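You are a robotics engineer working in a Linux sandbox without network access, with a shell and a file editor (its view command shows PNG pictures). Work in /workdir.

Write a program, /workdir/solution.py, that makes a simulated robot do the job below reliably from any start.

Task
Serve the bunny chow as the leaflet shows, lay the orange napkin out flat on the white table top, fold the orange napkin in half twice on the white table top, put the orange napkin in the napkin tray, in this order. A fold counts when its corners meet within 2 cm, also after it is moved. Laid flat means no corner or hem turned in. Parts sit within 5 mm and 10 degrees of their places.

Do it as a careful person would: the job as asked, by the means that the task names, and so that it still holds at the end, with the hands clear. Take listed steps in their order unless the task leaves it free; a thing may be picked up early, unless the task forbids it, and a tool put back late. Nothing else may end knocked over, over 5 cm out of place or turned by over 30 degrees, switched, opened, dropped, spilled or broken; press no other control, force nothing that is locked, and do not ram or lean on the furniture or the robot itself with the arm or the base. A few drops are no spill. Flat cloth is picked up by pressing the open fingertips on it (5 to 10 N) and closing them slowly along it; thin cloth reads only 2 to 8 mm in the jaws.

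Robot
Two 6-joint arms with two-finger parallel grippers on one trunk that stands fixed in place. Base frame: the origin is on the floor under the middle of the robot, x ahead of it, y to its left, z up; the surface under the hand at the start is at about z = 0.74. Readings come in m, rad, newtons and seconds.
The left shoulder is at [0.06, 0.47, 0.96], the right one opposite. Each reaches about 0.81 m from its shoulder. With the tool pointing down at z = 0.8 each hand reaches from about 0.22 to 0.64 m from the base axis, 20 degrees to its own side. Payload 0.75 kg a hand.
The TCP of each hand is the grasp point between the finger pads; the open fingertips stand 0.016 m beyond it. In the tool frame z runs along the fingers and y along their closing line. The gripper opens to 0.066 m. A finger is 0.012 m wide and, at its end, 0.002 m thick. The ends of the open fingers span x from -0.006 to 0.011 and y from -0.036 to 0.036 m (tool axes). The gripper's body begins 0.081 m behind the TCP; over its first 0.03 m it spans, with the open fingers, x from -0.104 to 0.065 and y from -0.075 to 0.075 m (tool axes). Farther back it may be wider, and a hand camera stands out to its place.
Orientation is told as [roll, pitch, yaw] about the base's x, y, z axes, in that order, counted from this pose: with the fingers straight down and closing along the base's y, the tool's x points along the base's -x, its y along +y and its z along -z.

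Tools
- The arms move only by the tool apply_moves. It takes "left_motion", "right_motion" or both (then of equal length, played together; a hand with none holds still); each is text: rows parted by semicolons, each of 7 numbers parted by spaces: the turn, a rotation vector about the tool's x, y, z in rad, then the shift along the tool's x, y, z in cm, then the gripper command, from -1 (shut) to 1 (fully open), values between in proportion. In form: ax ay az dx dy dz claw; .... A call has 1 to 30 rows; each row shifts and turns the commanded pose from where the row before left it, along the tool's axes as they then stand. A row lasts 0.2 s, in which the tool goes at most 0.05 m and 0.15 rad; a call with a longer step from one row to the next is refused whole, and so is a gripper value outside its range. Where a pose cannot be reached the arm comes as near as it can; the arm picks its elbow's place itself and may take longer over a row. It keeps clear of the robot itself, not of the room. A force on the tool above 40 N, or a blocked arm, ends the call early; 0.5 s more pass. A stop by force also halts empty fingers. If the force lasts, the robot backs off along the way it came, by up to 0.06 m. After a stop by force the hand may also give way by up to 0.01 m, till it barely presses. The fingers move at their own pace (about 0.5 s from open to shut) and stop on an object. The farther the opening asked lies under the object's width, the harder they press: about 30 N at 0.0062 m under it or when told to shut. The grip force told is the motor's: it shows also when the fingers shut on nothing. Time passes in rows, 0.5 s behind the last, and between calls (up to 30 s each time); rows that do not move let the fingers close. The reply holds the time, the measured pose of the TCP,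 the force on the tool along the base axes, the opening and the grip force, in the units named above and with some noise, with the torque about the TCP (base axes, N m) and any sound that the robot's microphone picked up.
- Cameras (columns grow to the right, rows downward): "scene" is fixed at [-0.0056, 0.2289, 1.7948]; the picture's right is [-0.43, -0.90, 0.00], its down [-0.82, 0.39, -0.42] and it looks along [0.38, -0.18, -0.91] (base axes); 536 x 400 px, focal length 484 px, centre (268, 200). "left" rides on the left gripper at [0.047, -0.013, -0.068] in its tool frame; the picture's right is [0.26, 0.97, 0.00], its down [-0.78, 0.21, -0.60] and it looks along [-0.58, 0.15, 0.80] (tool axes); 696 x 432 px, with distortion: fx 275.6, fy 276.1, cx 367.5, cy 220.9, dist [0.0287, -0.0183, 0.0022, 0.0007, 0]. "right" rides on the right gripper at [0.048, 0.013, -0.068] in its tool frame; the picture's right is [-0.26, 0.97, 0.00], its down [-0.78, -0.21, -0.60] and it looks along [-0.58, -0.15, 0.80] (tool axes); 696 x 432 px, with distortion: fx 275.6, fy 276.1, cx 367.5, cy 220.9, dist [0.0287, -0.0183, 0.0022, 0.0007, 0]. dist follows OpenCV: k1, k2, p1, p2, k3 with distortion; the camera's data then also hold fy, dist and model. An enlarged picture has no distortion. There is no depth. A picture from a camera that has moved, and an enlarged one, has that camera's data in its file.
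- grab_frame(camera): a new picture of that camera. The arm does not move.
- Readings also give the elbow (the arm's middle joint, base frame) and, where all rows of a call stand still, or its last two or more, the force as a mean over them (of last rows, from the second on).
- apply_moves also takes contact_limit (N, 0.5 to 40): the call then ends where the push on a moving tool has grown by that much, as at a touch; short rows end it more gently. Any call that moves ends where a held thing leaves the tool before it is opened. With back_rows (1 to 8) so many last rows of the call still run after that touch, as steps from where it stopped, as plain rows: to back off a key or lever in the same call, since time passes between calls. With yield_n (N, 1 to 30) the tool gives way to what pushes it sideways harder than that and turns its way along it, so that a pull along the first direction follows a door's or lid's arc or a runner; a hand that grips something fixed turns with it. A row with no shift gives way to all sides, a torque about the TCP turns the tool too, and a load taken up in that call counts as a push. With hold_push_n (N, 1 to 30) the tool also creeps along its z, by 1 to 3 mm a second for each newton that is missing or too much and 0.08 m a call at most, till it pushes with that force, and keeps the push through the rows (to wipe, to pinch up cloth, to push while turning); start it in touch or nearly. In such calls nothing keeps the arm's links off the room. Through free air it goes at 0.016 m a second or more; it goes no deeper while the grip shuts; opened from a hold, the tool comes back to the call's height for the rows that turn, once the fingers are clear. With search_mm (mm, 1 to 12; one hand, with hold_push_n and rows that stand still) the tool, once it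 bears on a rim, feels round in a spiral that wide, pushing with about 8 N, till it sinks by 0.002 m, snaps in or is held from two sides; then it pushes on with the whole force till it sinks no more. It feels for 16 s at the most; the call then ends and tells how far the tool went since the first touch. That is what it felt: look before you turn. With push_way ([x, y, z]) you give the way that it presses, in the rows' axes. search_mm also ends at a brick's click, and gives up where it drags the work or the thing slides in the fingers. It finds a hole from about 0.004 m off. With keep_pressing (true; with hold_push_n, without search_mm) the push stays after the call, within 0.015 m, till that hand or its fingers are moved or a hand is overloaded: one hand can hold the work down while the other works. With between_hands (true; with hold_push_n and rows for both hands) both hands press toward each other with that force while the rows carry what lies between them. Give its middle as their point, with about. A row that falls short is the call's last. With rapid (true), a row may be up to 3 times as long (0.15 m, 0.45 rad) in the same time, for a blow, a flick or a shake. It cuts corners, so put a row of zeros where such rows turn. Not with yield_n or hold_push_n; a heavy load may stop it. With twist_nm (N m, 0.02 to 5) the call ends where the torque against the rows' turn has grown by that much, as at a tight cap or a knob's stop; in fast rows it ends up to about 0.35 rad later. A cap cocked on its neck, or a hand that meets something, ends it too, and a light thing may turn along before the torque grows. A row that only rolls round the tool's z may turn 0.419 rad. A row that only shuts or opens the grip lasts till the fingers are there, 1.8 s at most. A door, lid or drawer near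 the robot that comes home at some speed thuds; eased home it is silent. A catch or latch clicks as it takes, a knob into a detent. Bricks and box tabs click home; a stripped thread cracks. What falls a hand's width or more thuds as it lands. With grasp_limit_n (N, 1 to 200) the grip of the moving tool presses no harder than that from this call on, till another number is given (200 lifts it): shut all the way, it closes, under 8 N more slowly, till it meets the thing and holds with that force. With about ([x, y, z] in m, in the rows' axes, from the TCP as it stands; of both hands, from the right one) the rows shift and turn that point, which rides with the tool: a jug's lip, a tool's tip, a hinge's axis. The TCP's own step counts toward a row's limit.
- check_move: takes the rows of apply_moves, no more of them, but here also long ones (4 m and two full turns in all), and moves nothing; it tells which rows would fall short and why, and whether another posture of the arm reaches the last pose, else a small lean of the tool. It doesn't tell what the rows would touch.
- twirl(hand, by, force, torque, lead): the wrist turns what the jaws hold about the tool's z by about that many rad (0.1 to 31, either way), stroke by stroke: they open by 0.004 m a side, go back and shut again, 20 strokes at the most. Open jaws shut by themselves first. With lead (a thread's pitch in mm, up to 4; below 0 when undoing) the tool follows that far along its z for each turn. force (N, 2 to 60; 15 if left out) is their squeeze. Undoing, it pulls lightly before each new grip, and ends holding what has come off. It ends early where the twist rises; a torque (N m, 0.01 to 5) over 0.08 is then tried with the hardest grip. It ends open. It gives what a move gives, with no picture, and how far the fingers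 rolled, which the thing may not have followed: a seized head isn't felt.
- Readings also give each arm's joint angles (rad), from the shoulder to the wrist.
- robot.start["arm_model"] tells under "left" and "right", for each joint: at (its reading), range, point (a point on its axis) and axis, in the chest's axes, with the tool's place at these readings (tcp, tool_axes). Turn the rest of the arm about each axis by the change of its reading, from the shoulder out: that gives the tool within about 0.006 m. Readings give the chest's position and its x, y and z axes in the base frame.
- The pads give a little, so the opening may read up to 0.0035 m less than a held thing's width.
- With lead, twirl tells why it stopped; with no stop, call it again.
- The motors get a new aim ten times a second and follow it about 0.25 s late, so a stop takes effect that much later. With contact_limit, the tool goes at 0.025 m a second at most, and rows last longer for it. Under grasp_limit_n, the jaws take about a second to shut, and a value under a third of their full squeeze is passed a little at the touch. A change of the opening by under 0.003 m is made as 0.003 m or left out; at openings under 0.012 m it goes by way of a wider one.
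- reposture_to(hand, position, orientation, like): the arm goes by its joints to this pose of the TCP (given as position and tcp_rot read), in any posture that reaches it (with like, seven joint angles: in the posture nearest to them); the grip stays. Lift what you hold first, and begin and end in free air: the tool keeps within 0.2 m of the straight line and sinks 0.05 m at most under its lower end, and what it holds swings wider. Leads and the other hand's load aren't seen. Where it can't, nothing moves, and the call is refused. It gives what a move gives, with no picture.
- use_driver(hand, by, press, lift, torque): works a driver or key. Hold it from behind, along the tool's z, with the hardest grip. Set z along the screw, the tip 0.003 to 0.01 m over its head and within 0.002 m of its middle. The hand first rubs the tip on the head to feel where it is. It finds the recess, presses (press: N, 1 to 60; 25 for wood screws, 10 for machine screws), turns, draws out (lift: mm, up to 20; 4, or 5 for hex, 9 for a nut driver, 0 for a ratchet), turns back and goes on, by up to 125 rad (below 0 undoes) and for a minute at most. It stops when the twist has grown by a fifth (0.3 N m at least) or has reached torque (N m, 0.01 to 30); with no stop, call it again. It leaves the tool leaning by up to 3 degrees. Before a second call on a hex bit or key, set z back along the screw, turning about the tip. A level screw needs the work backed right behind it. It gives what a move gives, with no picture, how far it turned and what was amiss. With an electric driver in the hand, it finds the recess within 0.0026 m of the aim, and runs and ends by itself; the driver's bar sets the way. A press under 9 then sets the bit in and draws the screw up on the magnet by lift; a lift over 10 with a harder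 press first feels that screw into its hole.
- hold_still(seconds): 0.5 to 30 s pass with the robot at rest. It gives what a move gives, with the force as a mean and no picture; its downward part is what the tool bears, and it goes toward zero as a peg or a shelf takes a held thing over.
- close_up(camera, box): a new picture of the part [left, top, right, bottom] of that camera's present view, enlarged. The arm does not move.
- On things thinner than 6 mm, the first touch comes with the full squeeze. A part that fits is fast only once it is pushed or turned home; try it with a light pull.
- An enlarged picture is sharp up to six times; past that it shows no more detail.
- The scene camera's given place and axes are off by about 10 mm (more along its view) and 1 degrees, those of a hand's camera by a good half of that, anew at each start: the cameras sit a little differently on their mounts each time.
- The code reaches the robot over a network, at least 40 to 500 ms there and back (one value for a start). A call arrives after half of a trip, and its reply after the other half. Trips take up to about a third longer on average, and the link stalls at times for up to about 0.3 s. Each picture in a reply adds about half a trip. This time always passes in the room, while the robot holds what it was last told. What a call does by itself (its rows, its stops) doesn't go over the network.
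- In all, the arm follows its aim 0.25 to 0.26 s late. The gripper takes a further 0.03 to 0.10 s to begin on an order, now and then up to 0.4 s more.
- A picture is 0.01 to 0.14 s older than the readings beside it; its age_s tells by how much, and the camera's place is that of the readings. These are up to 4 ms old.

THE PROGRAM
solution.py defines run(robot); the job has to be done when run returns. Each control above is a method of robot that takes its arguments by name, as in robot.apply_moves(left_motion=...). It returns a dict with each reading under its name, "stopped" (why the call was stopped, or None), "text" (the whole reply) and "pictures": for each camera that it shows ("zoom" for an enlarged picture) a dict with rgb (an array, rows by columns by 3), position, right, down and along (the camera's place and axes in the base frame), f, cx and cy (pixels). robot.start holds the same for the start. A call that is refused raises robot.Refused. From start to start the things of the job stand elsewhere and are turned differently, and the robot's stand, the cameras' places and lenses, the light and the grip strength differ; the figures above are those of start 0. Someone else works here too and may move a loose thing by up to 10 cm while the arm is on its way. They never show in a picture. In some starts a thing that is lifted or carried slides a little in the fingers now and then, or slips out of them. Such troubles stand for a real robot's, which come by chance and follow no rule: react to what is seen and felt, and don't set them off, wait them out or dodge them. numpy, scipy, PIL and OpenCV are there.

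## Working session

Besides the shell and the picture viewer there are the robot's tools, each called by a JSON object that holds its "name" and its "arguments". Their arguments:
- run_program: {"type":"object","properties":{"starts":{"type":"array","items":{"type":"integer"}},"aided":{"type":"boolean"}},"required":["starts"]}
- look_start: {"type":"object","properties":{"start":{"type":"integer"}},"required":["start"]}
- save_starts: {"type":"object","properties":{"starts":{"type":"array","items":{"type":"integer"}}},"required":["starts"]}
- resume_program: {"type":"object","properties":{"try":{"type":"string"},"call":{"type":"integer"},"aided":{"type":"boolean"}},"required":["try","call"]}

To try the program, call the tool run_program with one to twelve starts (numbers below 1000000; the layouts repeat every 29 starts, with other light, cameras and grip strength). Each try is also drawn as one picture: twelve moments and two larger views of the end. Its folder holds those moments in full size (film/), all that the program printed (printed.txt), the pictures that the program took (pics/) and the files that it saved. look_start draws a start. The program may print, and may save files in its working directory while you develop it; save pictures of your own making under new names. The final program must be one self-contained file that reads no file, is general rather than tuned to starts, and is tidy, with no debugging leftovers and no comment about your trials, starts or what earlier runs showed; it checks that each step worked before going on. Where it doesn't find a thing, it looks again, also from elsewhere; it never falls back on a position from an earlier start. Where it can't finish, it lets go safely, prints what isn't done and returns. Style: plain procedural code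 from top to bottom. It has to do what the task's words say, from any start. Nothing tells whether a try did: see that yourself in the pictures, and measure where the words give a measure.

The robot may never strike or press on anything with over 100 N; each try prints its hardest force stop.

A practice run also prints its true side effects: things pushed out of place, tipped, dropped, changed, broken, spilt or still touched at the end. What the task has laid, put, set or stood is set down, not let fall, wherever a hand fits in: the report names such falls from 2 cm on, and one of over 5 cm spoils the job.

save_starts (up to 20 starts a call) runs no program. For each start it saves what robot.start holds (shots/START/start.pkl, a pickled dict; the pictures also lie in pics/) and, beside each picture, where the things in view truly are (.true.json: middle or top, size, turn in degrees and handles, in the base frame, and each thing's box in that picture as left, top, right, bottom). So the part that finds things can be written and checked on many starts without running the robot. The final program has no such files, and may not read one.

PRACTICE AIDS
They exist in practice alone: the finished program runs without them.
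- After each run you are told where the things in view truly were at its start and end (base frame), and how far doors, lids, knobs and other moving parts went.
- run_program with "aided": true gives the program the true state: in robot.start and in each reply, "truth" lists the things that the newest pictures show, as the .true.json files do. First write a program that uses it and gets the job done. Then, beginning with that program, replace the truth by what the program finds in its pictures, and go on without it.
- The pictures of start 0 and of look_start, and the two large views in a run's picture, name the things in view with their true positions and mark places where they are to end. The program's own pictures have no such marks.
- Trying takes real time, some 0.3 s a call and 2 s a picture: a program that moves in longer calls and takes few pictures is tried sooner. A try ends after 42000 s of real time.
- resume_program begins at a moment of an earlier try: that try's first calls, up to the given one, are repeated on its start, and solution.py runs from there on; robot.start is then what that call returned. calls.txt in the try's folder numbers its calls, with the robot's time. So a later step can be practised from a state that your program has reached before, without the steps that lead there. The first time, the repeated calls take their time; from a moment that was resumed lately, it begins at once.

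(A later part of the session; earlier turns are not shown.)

```bash
cd /workdir && ls && wc -l src/*.py && cat build.sh && cat src/p1_arms.py
```

```text
D0.pkl
D15.pkl
D17.pkl
D8.pkl
__pycache__
build.sh
cal.py
cams4.pkl
dev_hooks.py
dv.py
e1.py
e2.py
e3.py
e4.py
e5.py
e6.py
e7.py
ex_cloth.py
lay.py
lib.py
lv.py
m.sh
mont.py
off.py
pics
runs
shots
solution.py
src
start0
t1.py
t10.py
t11.py
t12.py
t13.py
t2.py
t3.py
t4.py
t4b.py
t5.py
t6.py
t7.py
t8.py
t9.py
v
xl.py
  279 src/p1_arms.py
  455 src/p2_sight.py
  165 src/p3_survey.py
  133 src/p4_room.py
  238 src/p5_serve.py
 1270 total
#!/bin/bash
# build.sh [experiment file]: concatenates the sources into solution.py
cd /workdir
if [ -n "$1" ]; then cat src/p*.py dev_hooks.py "$@" > solution.py; else cat src/p*.py > solution.py; fi
cat src/p*.py > lib.py; python3 -m py_compile solution.py
"""Serve the bunny chow, spread the napkin, fold it twice and put it in its tray.

Lengths are in metres, angles in radians.  A pose of a hand is
[x, y, z, roll, pitch, yaw], with x, y, z the point between its fingertips.
"""
import cv2
import numpy as np
from scipy import ndimage
from scipy.optimize import least_squares
from scipy.spatial.transform import Rotation

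HANDS = ("left", "right")
SIDE = {"left": 1.0, "right": -1.0}
TABLE = 0.74
OPENING = 0.066
TIP = np.array([0.0035, 0.0, 0.016])
DOWN = np.diag([-1.0, 1.0, -1.0])
FLANGE = np.array([[0.0, 0.0, 1.0], [0.0, 1.0, 0.0], [-1.0, 0.0, 0.0]])
UPPER_ARM, ELBOW_BEND, FOREARM, WRIST = np.hypot(0.3, 0.06), np.arctan2(0.06, 0.3), 0.3, 0.2
JOINT_LOW = np.array([-2.9, -1.7, 0.2, -2.0, 0.22, -2.9])
JOINT_HIGH = np.array([2.9, 1.15, 2.95, 2.0, 2.1, 2.9])
# The least lead that overcomes each joint's friction, forward and backward.
LEAD_UP = np.array([0.0015, 0.005, 0.002, -1.0, -1.0, -1.0])
LEAD_DOWN = np.array([-0.0015, -0.009, -0.005, 1.0, 1.0, 1.0])

JOB = {}     # the robot, its last reply and the steps that are done
ARM = {}     # for each hand: its calibration and what it was last told
PLACE = {}   # for each thing: [x, y, yaw], as last seen
LEVEL = {}   # for each thing that is not on the table top itself: the height of its underside


# ---------------------------------------------------------------- geometry

def turn(axis, angle):
    """Rotation matrices about the x (0), y (1) or z (2) axis."""
    angle = np.asarray(angle, float)
    i, j = (axis + 1) % 3, (axis + 2) % 3
    m = np.zeros(angle.shape + (3, 3))
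    m[..., axis, axis] = 1.0
    m[..., i, i] = m[..., j, j] = np.cos(angle)
    m[..., j, i] = np.sin(angle)
    m[..., i, j] = -np.sin(angle)
    return m


def spin(vector):
    return Rotation.from_rotvec(vector).as_matrix()


def spin_of(matrix):
    return Rotation.from_matrix(matrix).as_rotvec()


def wrap(angle, period=2 * np.pi):
    return (angle + period / 2) % period - period / 2


def length(v):
    return np.linalg.norm(v, axis=-1)


def unit(v):
    return v / np.maximum(length(v), 1e-9)[..., None]


def heading(v):
    return np.arctan2(v[..., 1], v[..., 0])


def way(angle):
    return np.stack([np.cos(angle), np.sin(angle)], -1)


def at_height(xy, z):
    xy = np.asarray(xy, float)[..., :2]
    return np.concatenate([xy, np.broadcast_to(z, xy.shape[:-1])[..., None]], -1)


def attitude(pose):
    """The tool's axes (as columns) at these poses."""
    return turn(2, pose[..., 5]) @ turn(1, pose[..., 4]) @ turn(0, pose[..., 3]) @ DOWN


def make_pose(hand, point, axes):
    """The pose with this point and these axes, its yaw on the turn the wrist can take."""
    pose = np.r_[point, Rotation.from_matrix(axes @ DOWN).as_euler("xyz")]
    outward = bearing(hand, point)
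    pose[5] = outward + wrap(pose[5] - outward)
    return pose


def raised(pose, by):
    return pose + np.array([0, 0, by, 0, 0, 0])


def other(hand):
    return "right" if hand == "left" else "left"


# ---------------------------------------------------------------- arms

def bearing(hand, point):
    return heading(np.asarray(point)[..., :2] - ARM[hand]["shoulder"][:2])


def forward(hand, q):
    """TCP and tool axes for these joint angles."""
    waist = turn(2, q[..., 0])
    upper = waist @ turn(1, q[..., 1] + ELBOW_BEND)
    fore = waist @ turn(1, q[..., 1] + q[..., 2] - np.pi / 2)
    axes = fore @ turn(0, q[..., 3]) @ turn(1, q[..., 4]) @ turn(0, q[..., 5]) @ FLANGE
    tcp = UPPER_ARM * upper[..., 2] + FOREARM * fore[..., 0] + WRIST * axes[..., 2]
    return ARM[hand]["shoulder"] + tcp, axes


def inverse(hand, tcp, axes, longest=UPPER_ARM + FOREARM - 1e-4):
    """Joint angles, elbow up; a pose beyond reach gives the arm stretched towards it."""
    w = tcp - WRIST * axes[..., 2] - ARM[hand]["shoulder"]
    span = np.minimum(length(w), longest)
    rise = np.arctan2(length(w[..., :2]), w[..., 2])
    upper = rise - np.arccos((UPPER_ARM ** 2 + span ** 2 - FOREARM ** 2) / (2 * UPPER_ARM * span))
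    fore = np.arctan2(UPPER_ARM * np.cos(upper) - span * np.cos(rise),
                      span * np.sin(rise) - UPPER_ARM * np.sin(upper))
    m = np.swapaxes(turn(2, heading(w)) @ turn(1, fore), -1, -2) @ axes @ FLANGE.T
    return np.stack([heading(w), upper - ELBOW_BEND, fore - upper + ELBOW_BEND + np.pi / 2,
                     np.arctan2(m[..., 1, 0], -m[..., 2, 0]), np.arccos(np.clip(m[..., 0, 0], -1, 1)),
                     np.arctan2(m[..., 0, 1], m[..., 0, 2])], -1)


def joints_for(hand, pose):
    """The joint readings at which the fingertips truly are at this pose."""
    fault, axes = ARM[hand]["fault"], attitude(pose)
    return inverse(hand, pose[..., :3] - axes @ TIP - fault[6:9], axes, 0.602) - fault[:6]


def true_tool(hand, q, fault):
    """True TCP and axes at these readings.  A fault holds the six joint offsets,
    the shift of the arm's foot, and the shift and turn of the hand's camera."""
    tcp, axes = forward(hand, q + fault[:6])
    return tcp + fault[6:9], axes


def reachable(hand, pose):
    q = joints_for(hand, pose)
    bend = q[..., 2] + ARM[hand]["fault"][2]
    return ((q > JOINT_LOW) & (q < JOINT_HIGH)).all(-1) & (bend > 0.46)


def read_tool(hand, reply):
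    angles = np.r_[0.0, 0.0, 0.0, reply[hand + "_tcp_rot"]]
    return np.array(reply[hand + "_position"], float), attitude(angles)


def read_joints(hand):
    return inverse(hand, *read_tool(hand, JOB["reply"]))


def where(hand):
    """The pose at which the fingertips are now."""
    tcp, axes = true_tool(hand, read_joints(hand), ARM[hand]["fault"])
    return make_pose(hand, tcp + axes @ TIP, axes)


def gap(hand):
    return JOB["reply"][hand + "_finger_gap"]


def begin(robot):
    for state in (JOB, ARM, PLACE, LEVEL):
        state.clear()
    JOB.update(robot=robot, reply=robot.start, done=[])
    for hand in HANDS:
        tcp, axes = read_tool(hand, robot.start)
        picture = robot.start["pictures"][hand]
        shoulder = np.add(robot.start["chest position"], robot.start["arm_model"][hand]["point"][1])
        ARM[hand] = dict(shoulder=shoulder, fault=np.zeros(15), lead=np.zeros(6), aim=(tcp, axes),
                         opening=gap(hand), white=None, drifted=False,
                         mount=(axes.T @ (picture["position"] - tcp), axes.T @ camera_axes(picture)))
        ARM[hand]["goal"] = where(hand)


def play(paths, **options):
    """Run rows of [pose, opening] for one or both hands.  True if nothing stopped them."""
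    count = max(len(path) for path in paths.values())
    for first in range(0, count, 30):
        motions, aims = {}, {}
        for hand, path in paths.items():
            arm = ARM[hand]
            part = np.asarray(path)[np.minimum(np.arange(first, min(first + 30, count)), len(path) - 1)]
            aims[hand] = [arm["aim"], *zip(*forward(hand, joints_for(hand, part[:, :6]) + arm["lead"]))]
            rows = [np.r_[spin_of(a.T @ b), a.T @ (q - p) * 100, np.clip(2 * opening / OPENING - 1, -1, 1)]
                    for (p, a), (q, b), opening in zip(aims[hand], aims[hand][1:], part[:, 6])]
            motions[hand + "_motion"] = ";".join(" ".join("%.5f" % v for v in row) for row in rows)
            arm["goal"], arm["opening"] = part[-1, :6], part[-1, 6]
        before = {hand: where(hand) for hand in paths}
        reply = JOB["reply"] = JOB["robot"].apply_moves(**motions, **options)
        for hand in paths:
            arm = ARM[hand]
            arm["aim"] = aims[hand][-1]
            if reply["stopped"] or any(key.startswith(hand + " hand") for key in reply):
                arm.update(aim=read_tool(hand, reply), goal=where(hand), lead=np.zeros(6), drifted=True)
            elif "hold_push_n" in options:
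                sunk = where(hand)[2] - before[hand][2]
                arm.update(aim=(arm["aim"][0] + [0, 0, sunk], arm["aim"][1]), goal=raised(arm["goal"], sunk), drifted=True)
        if reply["stopped"]:
            return False
    return True


def line(start, end, count, opening):
    """Rows from one pose to another that set off and arrive gently."""
    s = np.arange(1, count + 1) / count
    s = 0.5 * s + 0.25 * (1 - np.cos(np.pi * s))
    return np.c_[start + s[:, None] * (end - start), np.full(count, opening)]


def glide(routes, pace=0.03, opening=None, fine=False, **options):
    """Take the hands together through their lists of poses, by pace per row.
    A fine move keeps the lead that was learnt against the joints' friction."""
    routes = {hand: np.vstack([ARM[hand]["goal"], route]) for hand, route in routes.items()}
    paths = {hand: [] for hand in routes}
    for leg in range(max(len(route) for route in routes.values()) - 1):
        ends = {hand: route[np.minimum([leg, leg + 1], len(route) - 1)] for hand, route in routes.items()}
        count = max(max(length(b[:3] - a[:3]) / pace, length(b[3:] - a[3:]) / min(0.1, 5 * pace))
                    for a, b in ends.values())
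        for hand, (a, b) in ends.items():
            width = ARM[hand]["opening"] if opening is None else opening
            paths[hand].extend(line(a, b, int(count) + 1, width))
    if not fine:
        for hand in routes:
            ARM[hand]["lead"] = np.zeros(6)
    return play(paths, **options)


def learn_lead(hand):
    """Let the command run ahead of each joint by as much as that joint trails it."""
    arm, q = ARM[hand], read_joints(hand)
    miss = joints_for(hand, arm["goal"]) - q
    lag = arm["lead"] + miss
    lead = np.where(miss > 0.0015, np.maximum(lag, LEAD_UP), np.where(miss < -0.0015, np.minimum(lag, LEAD_DOWN), lag))
    arm["lead"] = np.clip(lead, -0.06, 0.06)


def trim(hands, sideways=0.001, upward=0.002, tries=4):
    """Correct these hands until their fingertips are at their goals."""
    for _ in range(tries):
        misses = {hand: where(hand) - ARM[hand]["goal"] for hand in hands}
        astray = [hand for hand, miss in misses.items()
                  if length(miss[:2]) > sideways or abs(miss[2]) > upward or length(wrap(miss[3:])) > 0.015]
        if not astray:
            return
        for hand in astray:
            learn_lead(hand)
        glide({hand: ARM[hand]["goal"] for hand in astray}, fine=True)


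def renew_aim(hand):
    """After a touch the commanded pose is known only roughly: set it anew, in free air."""
    arm = ARM[hand]
    if arm["drifted"]:
        tcp, axes = arm["aim"]
        try:
            JOB["reply"] = JOB["robot"].reposture_to(
                hand=hand, position=tcp.tolist(), like=JOB["reply"][hand + "_joint angles"],
                orientation=Rotation.from_matrix(axes @ DOWN).as_euler("xyz").tolist())
            arm["drifted"] = False
        except JOB["robot"].Refused:
            pass


def set_opening(hands, opening, rows=1, **options):
    """Move the fingers to this opening in so many rows, with the hands still."""
    steps = np.arange(1, rows + 1) / rows
    return play({hand: [np.r_[ARM[hand]["goal"], gap(hand) + s * (opening - gap(hand))] for s in steps]
                 for hand in hands}, **options)


def rest_pose(hand):
    return np.array([0.3, 0.46 * SIDE[hand], 1.0, 0.0, 0.0, 0.0])
```

```bash
cd /workdir && cat src/p2_sight.py
```

```text
# ---------------------------------------------------------------- pictures

def camera_axes(picture):
    u, _, v = np.linalg.svd(np.array([picture["right"], picture["down"], picture["along"]], float).T)
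    return u @ v


def camera_at(hand, tcp, axes, fault):
    """Place and axes of a hand's camera when its tool is here."""
    offset, mounted = ARM[hand]["mount"]
    return tcp + axes @ (offset + fault[9:12]), axes @ spin(fault[12:15]) @ mounted


def project(view, points):
    local = (points - view["eye"]) @ view["axes"]
    return local[..., :2] / np.maximum(local[..., 2:], 1e-4) * view["focal"] + view["centre"]


def ground_point(view, pixels, z):
    """Where the rays through these pixels meet the level z."""
    ray = at_height((np.asarray(pixels, float) - view["centre"]) / view["focal"], 1.0) @ view["axes"].T
    return view["eye"] + ray * (z - view["eye"][2]) / np.minimum(ray[..., 2:], -1e-3)


def sample(image, pixels, outside=np.nan):
    pixels = np.clip(pixels, -9, 9999).astype(np.float32)
    return cv2.remap(image, pixels[..., 0], pixels[..., 1], cv2.INTER_LINEAR, borderValue=(outside,) * 3)


def finger_points(opening, sign, back):
    """The four corners of a finger's cross-section, so far behind its end (tool frame)."""
    inner, outer = opening / 2 + 0.092 * back, opening / 2 + 0.0017 + 0.407 * back
    near, far, z = 0.0085 + 0.204 * back, -0.0014 - 0.352 * back, TIP[2] - back
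    return np.array([[near, sign * outer, z], [near, sign * inner, z], [far, sign * inner, z], [far, sign * outer, z]])


def place_view(view):
    """Work out where a picture was taken from, and which part of it the fingers leave free."""
    hand, fault = view["hand"], ARM[view["hand"]]["fault"]
    tcp, axes = true_tool(hand, view["joints"], fault)
    view["eye"], view["axes"] = camera_at(hand, tcp, axes, fault)
    view["tool"] = (tcp + axes @ TIP, axes)
    free = view["inside"].copy()
    for sign in (-1, 1):
        wedge = np.vstack([finger_points(view["gap"], sign, back) for back in (0.0, 0.07)])
        root = np.vstack([finger_points(view["gap"], sign, back) for back in (0.033, 0.07)])
        root = np.vstack([root, finger_points(view["gap"] + 0.03, sign, 0.047), finger_points(view["gap"] + 0.05, sign, 0.06)])
        for points in (wedge, root):
            outline = cv2.convexHull(np.clip(project(view, tcp + points @ axes.T), -3000, 3000).astype(np.int32))
            cv2.fillConvexPoly(free, outline, 0)
    view["free"] = cv2.erode(free, np.ones((7, 7), np.uint8)) > 0
    return view


def table_colour(rgb, cast):
    """The colour of the white table in this picture; cast is its hue, if that is known."""
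    pixels = cv2.blur(rgb, (5, 5))[::4, ::4].reshape(-1, 3) + 1.0
    if cast is not None:
        grey = np.ptp(np.log(pixels / cast), axis=1) < 0.07
        grey &= pixels[:, 1] > 0.5 * cast[1]
        if grey.mean() < 0.1:
            return cast
        pixels = pixels[grey]
    colour = np.median(pixels[pixels[:, 2] >= np.percentile(pixels[:, 2], 75)], 0)
    return colour if cast is None else cast / cast[1] * colour[1]


def make_view(hand, picture):
    """A hand camera's picture, freed of distortion and measured against the table's colour.
    'tone' holds brightness, redness and yellowness as differences, 'hue' as log ratios."""
    focal = np.array([picture["f"], picture.get("fy", picture["f"])], float)
    centre = np.array([picture["cx"], picture["cy"]], float)
    matrix = np.array([[focal[0], 0, centre[0]], [0, focal[1], centre[1]], [0, 0, 1]])
    dist = np.array(picture.get("dist", np.zeros(5)), float)
    rgb = cv2.undistort(picture["rgb"], matrix, dist)
    inside = (cv2.undistort(np.full(rgb.shape[:2], 255, np.uint8), matrix, dist) == 255).astype(np.uint8)
    white = table_colour(rgb, ARM[hand]["white"])
    level = (cv2.GaussianBlur(rgb.astype(np.float32), (0, 0), 0.7) / white).astype(np.float32)
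    mix = np.array([[0, 1, 0], [1, -1, 0], [0, 1, -1]], np.float32)
    offset, mounted = ARM[hand]["mount"]
    axes = camera_axes(picture) @ mounted.T
    return place_view(dict(hand=hand, rgb=rgb, inside=inside, focal=focal, centre=centre, gap=gap(hand), white=white,
                           tone=cv2.transform(level, mix), hue=cv2.transform(np.log(level + 0.045), mix),
                           joints=inverse(hand, picture["position"] - axes @ offset, axes)))


def look(hand):
    """A picture taken once the hand has come to rest."""
    tcp, axes = read_tool(hand, JOB["reply"])
    last = tcp + axes @ ARM[hand]["mount"][0]
    for _ in range(4):
        picture = JOB["robot"].grab_frame(camera=hand)["pictures"][hand]
        moved, last = length(last - picture["position"]), np.array(picture["position"])
        if moved < 0.0007:
            break
    return make_view(hand, picture)


def look_closer(view, points):
    """An enlarged picture of the part of a view that shows these points."""
    pixels, size = project(view, points), np.array(view["rgb"].shape[1::-1])
    half = np.clip(np.max((np.ptp(pixels, axis=0) + 30) / size), 0.25, 1.0) * size / 2
    middle = np.clip((pixels.min(0) + pixels.max(0)) / 2, half, size - half)
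    box = np.r_[middle - half, middle + half].round().astype(int).tolist()
    return make_view(view["hand"], JOB["robot"].close_up(camera=view["hand"], box=box)["pictures"]["zoom"])


def shown(view, points):
    """The share of these points that lie in the free part of the picture."""
    return float(sample(view["free"].astype(np.float32), project(view, points)[None], 0.0).mean())


def between(value, low, high, soft):
    return np.clip(np.minimum(value - low, high - value) / soft + 0.5, 0, 1)


def likeness(view, stuff):
    """From 0 to 1: how much each pixel looks like this stuff; NaN where the fingers are."""
    light, red, yellow = np.moveaxis(view["hue"], -1, 0)
    if stuff == "table":
        like = between(np.hypot(red, yellow), -1, 0.055, 0.04) * between(light, -0.9, 9, 0.3)
    elif stuff == "dark wood":
        like = between(red, 0.07, 0.36, 0.06) * between(yellow - red, -0.25, 0.03, 0.06) * between(light, -9, -0.35, 0.2)
    elif stuff == "pale wood":
        like = between(red, 0.09, 0.29, 0.05) * between(yellow - red, 0.07, 0.33, 0.06) * between(light, -1.1, 9, 0.2)
    elif stuff == "bread":
        like = between(red, 0.012, 0.1, 0.025) * between(yellow, 0.075, 0.25, 0.04) * between(light, -0.7, 9, 0.2)
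    elif stuff == "orange":
        like = between(red, 0.28, 9, 0.1) * between(yellow, 0.3, 9, 0.1) * between(light, -1.3, 9, 0.2)
    elif stuff == "cloth":
        near = cv2.dilate(((red > 0.33) & (yellow > 0.2) & (light > -1.9)).astype(np.uint8), np.ones((15, 15), np.uint8))
        like = near * between(red, 0.12, 9, 0.1) * between(yellow, 0.06, 9, 0.04)
    elif stuff == "chutney":
        like = between(red, 0.15, 9, 0.1) * between(red - yellow, 0.1, 9, 0.1) * between(light, -9, -0.9, 0.3)
    else:
        like = between(red, -0.09, -0.008, 0.016) * between(yellow, 0.04, 0.2, 0.03) * between(light, -0.7, 9, 0.2)
    return np.where(view["free"], like, np.nan).astype(np.float32)


def grid(low, high, step):
    """Points of a level grid: rows run along x, columns along y."""
    return np.stack(np.meshgrid(*(np.arange(a, b, step) for a, b in zip(low, high)), indexing="ij"), -1)


def from_above(views, images, points):
    """The mean of what the pictures show at these points; NaN where none shows them."""
    total = weight = 0.0
    for view, image in zip(views, images):
        seen = sample(image, project(view, points))
        steep = (unit(view["eye"] - points)[..., 2] ** 4) * ~np.isnan(seen) * ~behind_leaflet(view["eye"], points)
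        total, weight = total + np.nan_to_num(seen) * steep, weight + steep
    return np.where(weight > 0.02, total / np.maximum(weight, 1e-9), np.nan).astype(np.float32)


# ---------------------------------------------------------------- the things' shapes

def rounded(half_x, half_y, radius, centre=(0.0, 0.0)):
    """A rectangle with round corners, anticlockwise; a circle where all three sizes agree."""
    angles = (np.arange(4)[:, None] + np.linspace(0, 1, 7)) * np.pi / 2
    corners = np.array([[1, 1], [-1, 1], [-1, -1], [1, -1]]) * [half_x - radius, half_y - radius]
    points = (corners[:, None] + radius * way(angles)).reshape(-1, 2) + centre
    return points[length(points - np.roll(points, 1, 0)) > 1e-6]


def circle(radius, centre=(0.0, 0.0)):
    return rounded(radius, radius, radius, centre)


def edge_points(loop, contrast, step):
    """Rows of [point, direction, contrast] along a closed anticlockwise loop in space.
    The contrast weighs how brightness, redness and yellowness differ inside from outside."""
    ends = np.vstack([loop, loop[:1]])
    run = np.r_[0, np.cumsum(length(np.diff(ends, axis=0)))]
    along = np.arange(step / 2, run[-1], step)
    piece = np.searchsorted(run, along) - 1
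    direction = unit(ends[piece + 1] - ends[piece])
    points = ends[piece] + direction * (along - run[piece])[:, None]
    return np.c_[points, direction, np.tile(contrast, (len(along), 1))]


def as_seen(eye, points, z=0.0):
    """Where these points appear on the level z."""
    return eye[:2] + (points[:, :2] - eye[:2]) * ((eye[2] - z) / np.maximum(eye[2] - points[:, 2:3], 1e-3))


def silhouette(eye, *rings):
    """The outline of the convex body spanned by these (loop, height) rings."""
    points = np.vstack([at_height(loop, z) for loop, z in rings])
    return points[cv2.convexHull(as_seen(eye, points).astype(np.float32), returnPoints=False)[:, 0]]


def depth_in(loop, points):
    """How far these level points lie inside a loop; below 0 outside."""
    loop = (np.asarray(loop)[:, :2] * 1000).astype(np.float32)
    return np.array([cv2.pointPolygonTest(loop, (1000.0 * x, 1000.0 * y), True) for x, y in points]) / 1000


BOARD_TOP = 0.016
SPOON_SLOT = np.array([(-0.0177, -0.063), (0.0515, -0.063), (0.0515, -0.0726), (0.097, -0.0726),
                       (0.097, -0.0394), (0.0515, -0.0394), (0.0515, -0.049), (-0.0177, -0.049)])
# The leaflet's steps in their order: each part's place on the board and the height of its underside.
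SEATS = {"loaf": (-0.064, 0.0, 0.01), "plug": (-0.064, 0.0, 0.062), "chutney": (0.076, 0.05, 0.01),
         "carrot": (0.012, 0.05, 0.01), "raita": (0.044, -0.004, 0.01), "spoon": (0.0397, -0.056, 0.01)}
DISHES = ("chutney", "carrot", "raita")
# Half length, half width, corner radius and height.
SIZE = {"board": (0.112, 0.083, 0.01, BOARD_TOP), "tray": (0.1025, 0.1025, 0.012, 0.028),
        "loaf": (0.029, 0.038, 0.004, 0.06), "plug": (0.02, 0.028, 0.005, 0.024),
        "spoon": (0.0555, 0.015, 0.012, 0.012), "heap": (0.07, 0.07, 0.07, 0.06),
        **{dish: (0.0222, 0.0222, 0.0222, 0.032) for dish in DISHES}}
FOOTPRINT = {name: rounded(*size[:3]) for name, size in SIZE.items()}
PERIOD = {"board": np.pi, "tray": np.pi / 2, "loaf": np.pi, "plug": np.pi, "spoon": 2 * np.pi}
CAVITY = rounded(0.022, 0.03, 0.0001)
HANDLE = np.array([(-0.0555, -1.0), (-0.02, -1.0), (0.018, -0.8), (0.018, 0.8), (-0.02, 1.0), (-0.0555, 1.0)])
BOWL = circle(1.0) * [0.0205, 0.015]
# Convex bodies, each as (loop, height) rings.
BODIES = {"board": [[(FOOTPRINT["board"], 0.0), (FOOTPRINT["board"], BOARD_TOP)]],
          "tray": [[(FOOTPRINT["tray"] * 0.976, 0.001), (FOOTPRINT["tray"], 0.026)]],
          "loaf": [[(FOOTPRINT["loaf"], 0.0), (FOOTPRINT["loaf"], 0.06)]],
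          "plug": [[(rounded(0.02 - inset, 0.028 - inset, 0.005 - inset), z)
                    for inset, z in ((0.002, 0.001), (0.0, 0.005), (0.0, 0.019), (0.002, 0.023))]],
          "spoon": [[(HANDLE * [1, 0.0058 * np.sin(a)], 0.006 - 0.0058 * np.cos(a)) for a in np.arange(1, 6) * np.pi / 6],
                    [(BOWL * 0.75 + [0.035, 0], 0.001), (BOWL + [0.035, 0], 0.009)]],
          **{dish: [[(circle(0.019), 0.0), (FOOTPRINT[dish], 0.031)]] for dish in DISHES}}
FILLING = {"chutney": (-2.5, 3, 0), "carrot": (-1, 5, 0), "raita": (0, -4, 10)}


def edges_of(name, eye):
    """The edges of a thing that show from this eye, in the thing's frame (origin under its middle)."""
    outlines = [silhouette(eye, *rings) for rings in BODIES[name]]
    if name == "board":
        hollows = [rounded(0.0302, 0.0392, 0.0001, SEATS["loaf"][:2]), SPOON_SLOT] + [circle(0.0202, SEATS[d][:2]) for d in DISHES]
        return np.vstack([edge_points(outlines[0], (-4, 0, 0), 0.004)]
                         + [edge_points(at_height(loop, BOARD_TOP), (-10, 0, 0), 0.004) for loop in hollows])
    if name == "tray":
        return edge_points(outlines[0], (0, 0, 7), 0.005)
    if name == "loaf":
        return np.vstack([edge_points(outlines[0], (0, 0, 8), 0.004), edge_points(at_height(CAVITY, 0.06), (-2, 3, 0), 0.002)])
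    if name == "plug":
        return edge_points(outlines[0], (0, 0, 11), 0.002)
    if name == "spoon":
        rows = [edge_points(loop, (0, 2, 6), 0.002) for loop in outlines]
        return np.vstack([mine[depth_in(as_seen(eye, theirs), as_seen(eye, mine)) < -0.001] for mine, theirs in zip(rows, outlines[::-1])])
    filling, mouth = at_height(circle(0.0188), 0.025), at_height(circle(0.0197), 0.031)
    rows = [edge_points(loop, FILLING[name], 0.002) for loop in (filling, mouth)]
    rows = [mine[depth_in(as_seen(eye, theirs), as_seen(eye, mine)) > 0] for mine, theirs in zip(rows, (mouth, filling))]
    if name != "carrot":
        rows.append(edge_points(at_height(circle(0.021), 0.032), (3, 0, 0), 0.002))
    return np.vstack(rows)


# ---------------------------------------------------------------- fitting shapes to pictures

def find_edges(view, tone, points, directions, contrasts, reach):
    """Search across each expected edge.  Gives the pixel found, the edge's normal and its strength."""
    pixels = project(view, points)
    along = unit(project(view, points + 0.001 * directions) - pixels)
    normal = np.c_[-along[:, 1], along[:, 0]]
    steps = np.arange(-reach - 1.5, reach + 1.6, 0.5)
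    probes = pixels[:, None] + normal[:, None] * steps[:, None]
    profile = sum(sample(tone, probes + side * along[:, None]) for side in (-1.2, 0.0, 1.2)) / 3
    profile = (profile * contrasts[:, None]).sum(-1)
    drop, steps = profile[:, :-4] - profile[:, 4:], steps[2:-2]
    visible = ~np.isnan(drop[:, len(steps) // 2])
    drop = np.nan_to_num(drop)
    peak = (drop[:, 1:-1] >= drop[:, :-2]) & (drop[:, 1:-1] >= drop[:, 2:])
    best = (peak * np.sqrt(np.clip(drop[:, 1:-1], 0, 2)) * (1 - 0.5 * (steps[1:-1] / reach) ** 2)).argmax(1) + 1
    before, top, after = (drop[np.arange(len(best)), best + k] for k in (-1, 0, 1))
    offset = steps[best] + np.clip(0.25 * (before - after) / np.minimum(before - 2 * top + after, -1e-6), -0.5, 0.5)
    strength = np.where((top > 0.25) & (top >= before) & (top >= after), np.minimum(top, 1.0), 0.0)
    return pixels + normal * offset[:, None], normal, strength * visible, visible


def fit_shape(view, shape, origin, axes, spread, reaches=(8, 4, 2, 2), free=None):
    """Shift and turn a shape (a function of the eye, giving edge rows) onto a picture.
    The spread says how far it may go along and about its own axes.  Gives its origin and axes,
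    the share of its visible edges that were met, their number, and the fit's information."""
    tone = np.where((view["free"] if free is None else free)[..., None], view["tone"], np.nan).astype(np.float32)
    prior, moved = np.diag(1 / np.square(spread)), np.zeros(6)
    for reach in reaches:
        edges = shape(axes.T @ (view["eye"] - origin))
        found, normal, strength, visible = find_edges(view, tone, origin + edges[:, :3] @ axes.T,
                                                    edges[:, 3:6] @ axes.T, edges[:, 6:], reach)
        for _ in range(4):
            points = origin + edges[:, :3] @ axes.T
            local = (points - view["eye"]) @ view["axes"]
            depth = np.maximum(local[:, 2:], 0.01)
            pull = normal * view["focal"] / depth
            pull = np.c_[pull, -(pull * local[:, :2] / depth).sum(1)] @ view["axes"].T @ axes
            jacobian = np.c_[pull, np.cross(edges[:, :3], pull)]
            miss = ((found - project(view, points)) * normal).sum(1) * visible
            scale = max(0.5, reach / 4)
            weight = strength / (1 + (miss / scale) ** 2) / scale ** 2 / 4
            information = jacobian.T @ (jacobian * weight[:, None])
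            step = np.linalg.solve(information + prior, jacobian.T @ (weight * miss) - prior @ moved)
            origin, axes, moved = origin + axes @ step[:3], axes @ spin(step[3:]), moved + step
    met = int(((strength > 0) & (np.abs(miss) < 1.0)).sum())
    return dict(origin=origin, axes=axes, share=met / max(visible.sum(), 1), met=met, information=information)


def fit_thing(view, name, origin, axes, spread, **options):
    return fit_shape(view, lambda eye: edges_of(name, eye), origin, axes, spread, **options)


def lying_at(place):
    return at_height(place, TABLE), turn(2, place[2])


def laid(loop, place):
    """A loop, given in a thing's frame, on the table's plan."""
    return place[:2] + np.asarray(loop) @ turn(2, place[2])[:2, :2].T


def outline(name):
    return at_height(laid(FOOTPRINT[name], PLACE[name]), TABLE)


def place_of(fit):
    return np.r_[fit["origin"][:2], heading(fit["axes"][:, 0])]


# For each thing, its patch of colour: stuff, height, loops, the stuff around it (or any other) and that margin's width.
PATCH = {"board": ("dark wood", BOARD_TOP, [FOOTPRINT["board"]], "table", 0.025),
         "tray": ("pale wood", 0.02, [FOOTPRINT["tray"]], "table", 0.025),
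         "loaf": ("orange", 0.058, [CAVITY * 0.95], "bread", 0.007),
         "plug": ("bread", 0.018, [FOOTPRINT["plug"]], None, 0.016),
         "spoon": ("pale wood", 0.007, [HANDLE * [1, 0.0055], BOWL + [0.035, 0]], None, 0.01),
         "chutney": ("chutney", 0.027, [circle(0.017)], None, 0.014),
         "carrot": ("orange", 0.027, [circle(0.017)], None, 0.014),
         "raita": ("raita", 0.027, [circle(0.017)], None, 0.014)}


def spot(views, name, low, high, level=0.0, avoid=()):
    """The place in this area where the pictures look most like the thing, and a score up to 1."""
    stuff, z, loops, around, width = PATCH[name]
    step = 0.004 if name in ("board", "tray") else 0.002
    half = int((length(FOOTPRINT[name]).max() + width) / step) + 1
    points = at_height(grid(np.asarray(low) - half * step, np.asarray(high) + half * step, step), TABLE + level + z)
    inner = from_above(views, [likeness(view, stuff) for view in views], points)
    outer = from_above(views, [likeness(view, around) for view in views], points) if around else 1 - inner
    inner, outer = np.nan_to_num(inner, nan=0.3), np.nan_to_num(outer, nan=0.5)
    middles = points[half:-half, half:-half]
    allowed = np.all([distance_to(thing, middles)[0] > 0.008 for thing in avoid], axis=0)
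    best = (np.r_[np.add(low, high) / 2, 0.0], 0.0)
    for yaw in np.arange(0, PERIOD.get(name, 0.1), 0.1):
        mask = np.zeros((2 * half + 1,) * 2, np.uint8)
        for loop in loops:
            cv2.fillConvexPoly(mask, np.round((laid(loop, np.r_[0, 0, yaw])[:, ::-1] / step + half) * 16).astype(np.int32), 1, shift=4)
        away = cv2.distanceTransform(1 - mask, cv2.DIST_L2, 3) * step
        score = allowed * 1.0
        for image, kernel in ((inner, mask), (outer, (away > step) & (away < width))):
            score = score * cv2.matchTemplate(image, (kernel / kernel.sum()).astype(np.float32), cv2.TM_CCORR)
        if score.max() > best[1]:
            best = (np.r_[middles[np.unravel_index(score.argmax(), score.shape)][:2], yaw], float(score.max()))
    return best


def without(view, bodies):
    """The free part of a picture, less these (name, origin, axes) bodies."""
    free = view["free"].astype(np.uint8)
    for name, origin, axes in bodies:
        for rings in BODIES[name]:
            points = origin + np.vstack([at_height(loop, z) for loop, z in rings]) @ axes.T
            outline = cv2.convexHull(np.clip(project(view, points), -3000, 3000).astype(np.int32))
            cv2.fillConvexPoly(free, outline, 0)
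            cv2.polylines(free, [outline], True, 0, 9)
    return free > 0


def body_of(name):
    origin, axes = lying_at(PLACE[name])
    return name, origin + [0, 0, LEVEL.get(name, 0.0)], axes


def measure(view, name, reach, held=()):
    """Find a thing within this reach of its last place and fit its edges.  Gives the fit, if it is sound."""
    places, level = [PLACE[name]], LEVEL.get(name, 0.0)
    if reach:
        others = [thing for thing in PLACE if thing in SIZE and thing not in (name, "heap") and name != "board"]
        guess, score = spot([view], name, PLACE[name][:2] - reach, PLACE[name][:2] + reach, level, () if level else others)
        if name != "spoon":
            guess[2] = PLACE[name][2] + wrap(guess[2] - PLACE[name][2], PERIOD.get(name, 1e-9))
        places += [guess] * (score > 0.2)
    on_top = [body_of(part) for part in LEVEL if name == "board" or (name, part) == ("loaf", "plug")]
    free = without(view, [*held, *on_top])
    fits = [fit_thing(view, name, at_height(place, TABLE + level), turn(2, place[2]), [0.01, 0.01, 0.002, 0.008, 0.008, 0.1],
                      reaches=(14, 8, 4, 2, 2), free=free) for place in places]
    fit = max(fits, key=lambda fit: fit["met"])
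    if fit["share"] < 0.5 or fit["met"] < (70 if name in ("board", "tray") else 25):
        return None
    settle(name, place_of(fit))
    return fit


def settle(name, place):
    """Note a thing's place; the parts on the board go with the board."""
    if name == "board":
        for part in LEVEL:
            PLACE[part] = np.r_[laid(own_frame(PLACE[name], PLACE[part]), place), PLACE[part][2] + place[2] - PLACE[name][2]]
    PLACE[name] = place


def own_frame(place, points):
    return (points[..., :2] - place[:2]) @ turn(2, place[2])[:2, :2]


def distance_to(name, points):
    """How far these points lie beside a thing, and how far above it."""
    half_x, half_y, radius, height = SIZE[name]
    beyond = np.abs(own_frame(PLACE[name], points)) - [half_x - radius, half_y - radius]
    beside = length(np.maximum(beyond, 0)) + np.minimum(beyond.max(-1), 0) - radius
    return beside, points[..., 2] - TABLE - LEVEL.get(name, 0.0) - height


# The leaflet leans back from its lower edge, whose middle and direction are its place.
LEAFLET_HALF, LEAFLET_HEIGHT, LEAFLET_SLOPE = 0.21, 0.265, 0.45


def before_leaflet(points):
    return LEAFLET_SLOPE * (points[..., 2] - TABLE) - own_frame(PLACE["leaflet"], points)[..., 0]


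def behind_leaflet(eye, points):
    if "leaflet" not in PLACE:
        return np.zeros(points.shape[:-1], bool)
    ahead, beyond = before_leaflet(eye), np.minimum(before_leaflet(points), 0)
    crossing = eye + (points - eye) * (ahead / (ahead - beyond + 1e-9))[..., None]
    return (beyond < 0) & (np.abs(own_frame(PLACE["leaflet"], crossing)[..., 1]) < LEAFLET_HALF + 0.015)


def find_leaflet(views):
    """Its lower edge shows as the nearest thin dark line of its length on the table."""
    step, best = 0.0015, (0.0, None)
    points = at_height(grid((0.42, -0.7), (0.85, 0.6), step), TABLE + 0.002)
    valleys = []
    for view in views:
        light = cv2.GaussianBlur(sample(np.where(view["free"], view["hue"][..., 0], np.nan), project(view, points)), (5, 3), 0)
        beside = np.minimum(light[:-6], light[6:])
        valleys.append((beside - light[3:-3]) * (beside > -0.6))
    valleys, points = np.array(valleys), points[3:-3]
    seen = (~np.isnan(valleys)).sum(0)
    line_like = np.nan_to_num(np.clip(valleys / 0.08, -0.3, 1)).sum(0) / np.maximum(seen, 1)
    line_like = ndimage.maximum_filter1d(line_like, 3, axis=0).astype(np.float32)
    span = int(2 * LEAFLET_HALF / step)
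    for yaw in np.arange(-0.3, 0.3, 0.008):
        shear = np.array([[1, 0, 0], [-np.tan(yaw), 1, np.tan(yaw) * points.shape[1] / 2]])
        straight = cv2.warpAffine(line_like, shear, line_like.shape[::-1], flags=cv2.WARP_INVERSE_MAP | cv2.INTER_LINEAR)
        score = cv2.blur(straight, (span, 1), borderType=cv2.BORDER_CONSTANT)
        score = score - 0.5 * (cv2.blur(straight, (span + 80, 1), borderType=cv2.BORDER_CONSTANT) * (span + 80) - score * span) / 80
        row, column = np.unravel_index(score.argmax(), score.shape)
        if score.max() > best[0]:
            x, y = points[row, column, :2]
            best = (float(score.max()), np.array([x - np.tan(yaw) * (column - points.shape[1] / 2) * step - 0.003, y, yaw]))
    return best[1], best[0]
```

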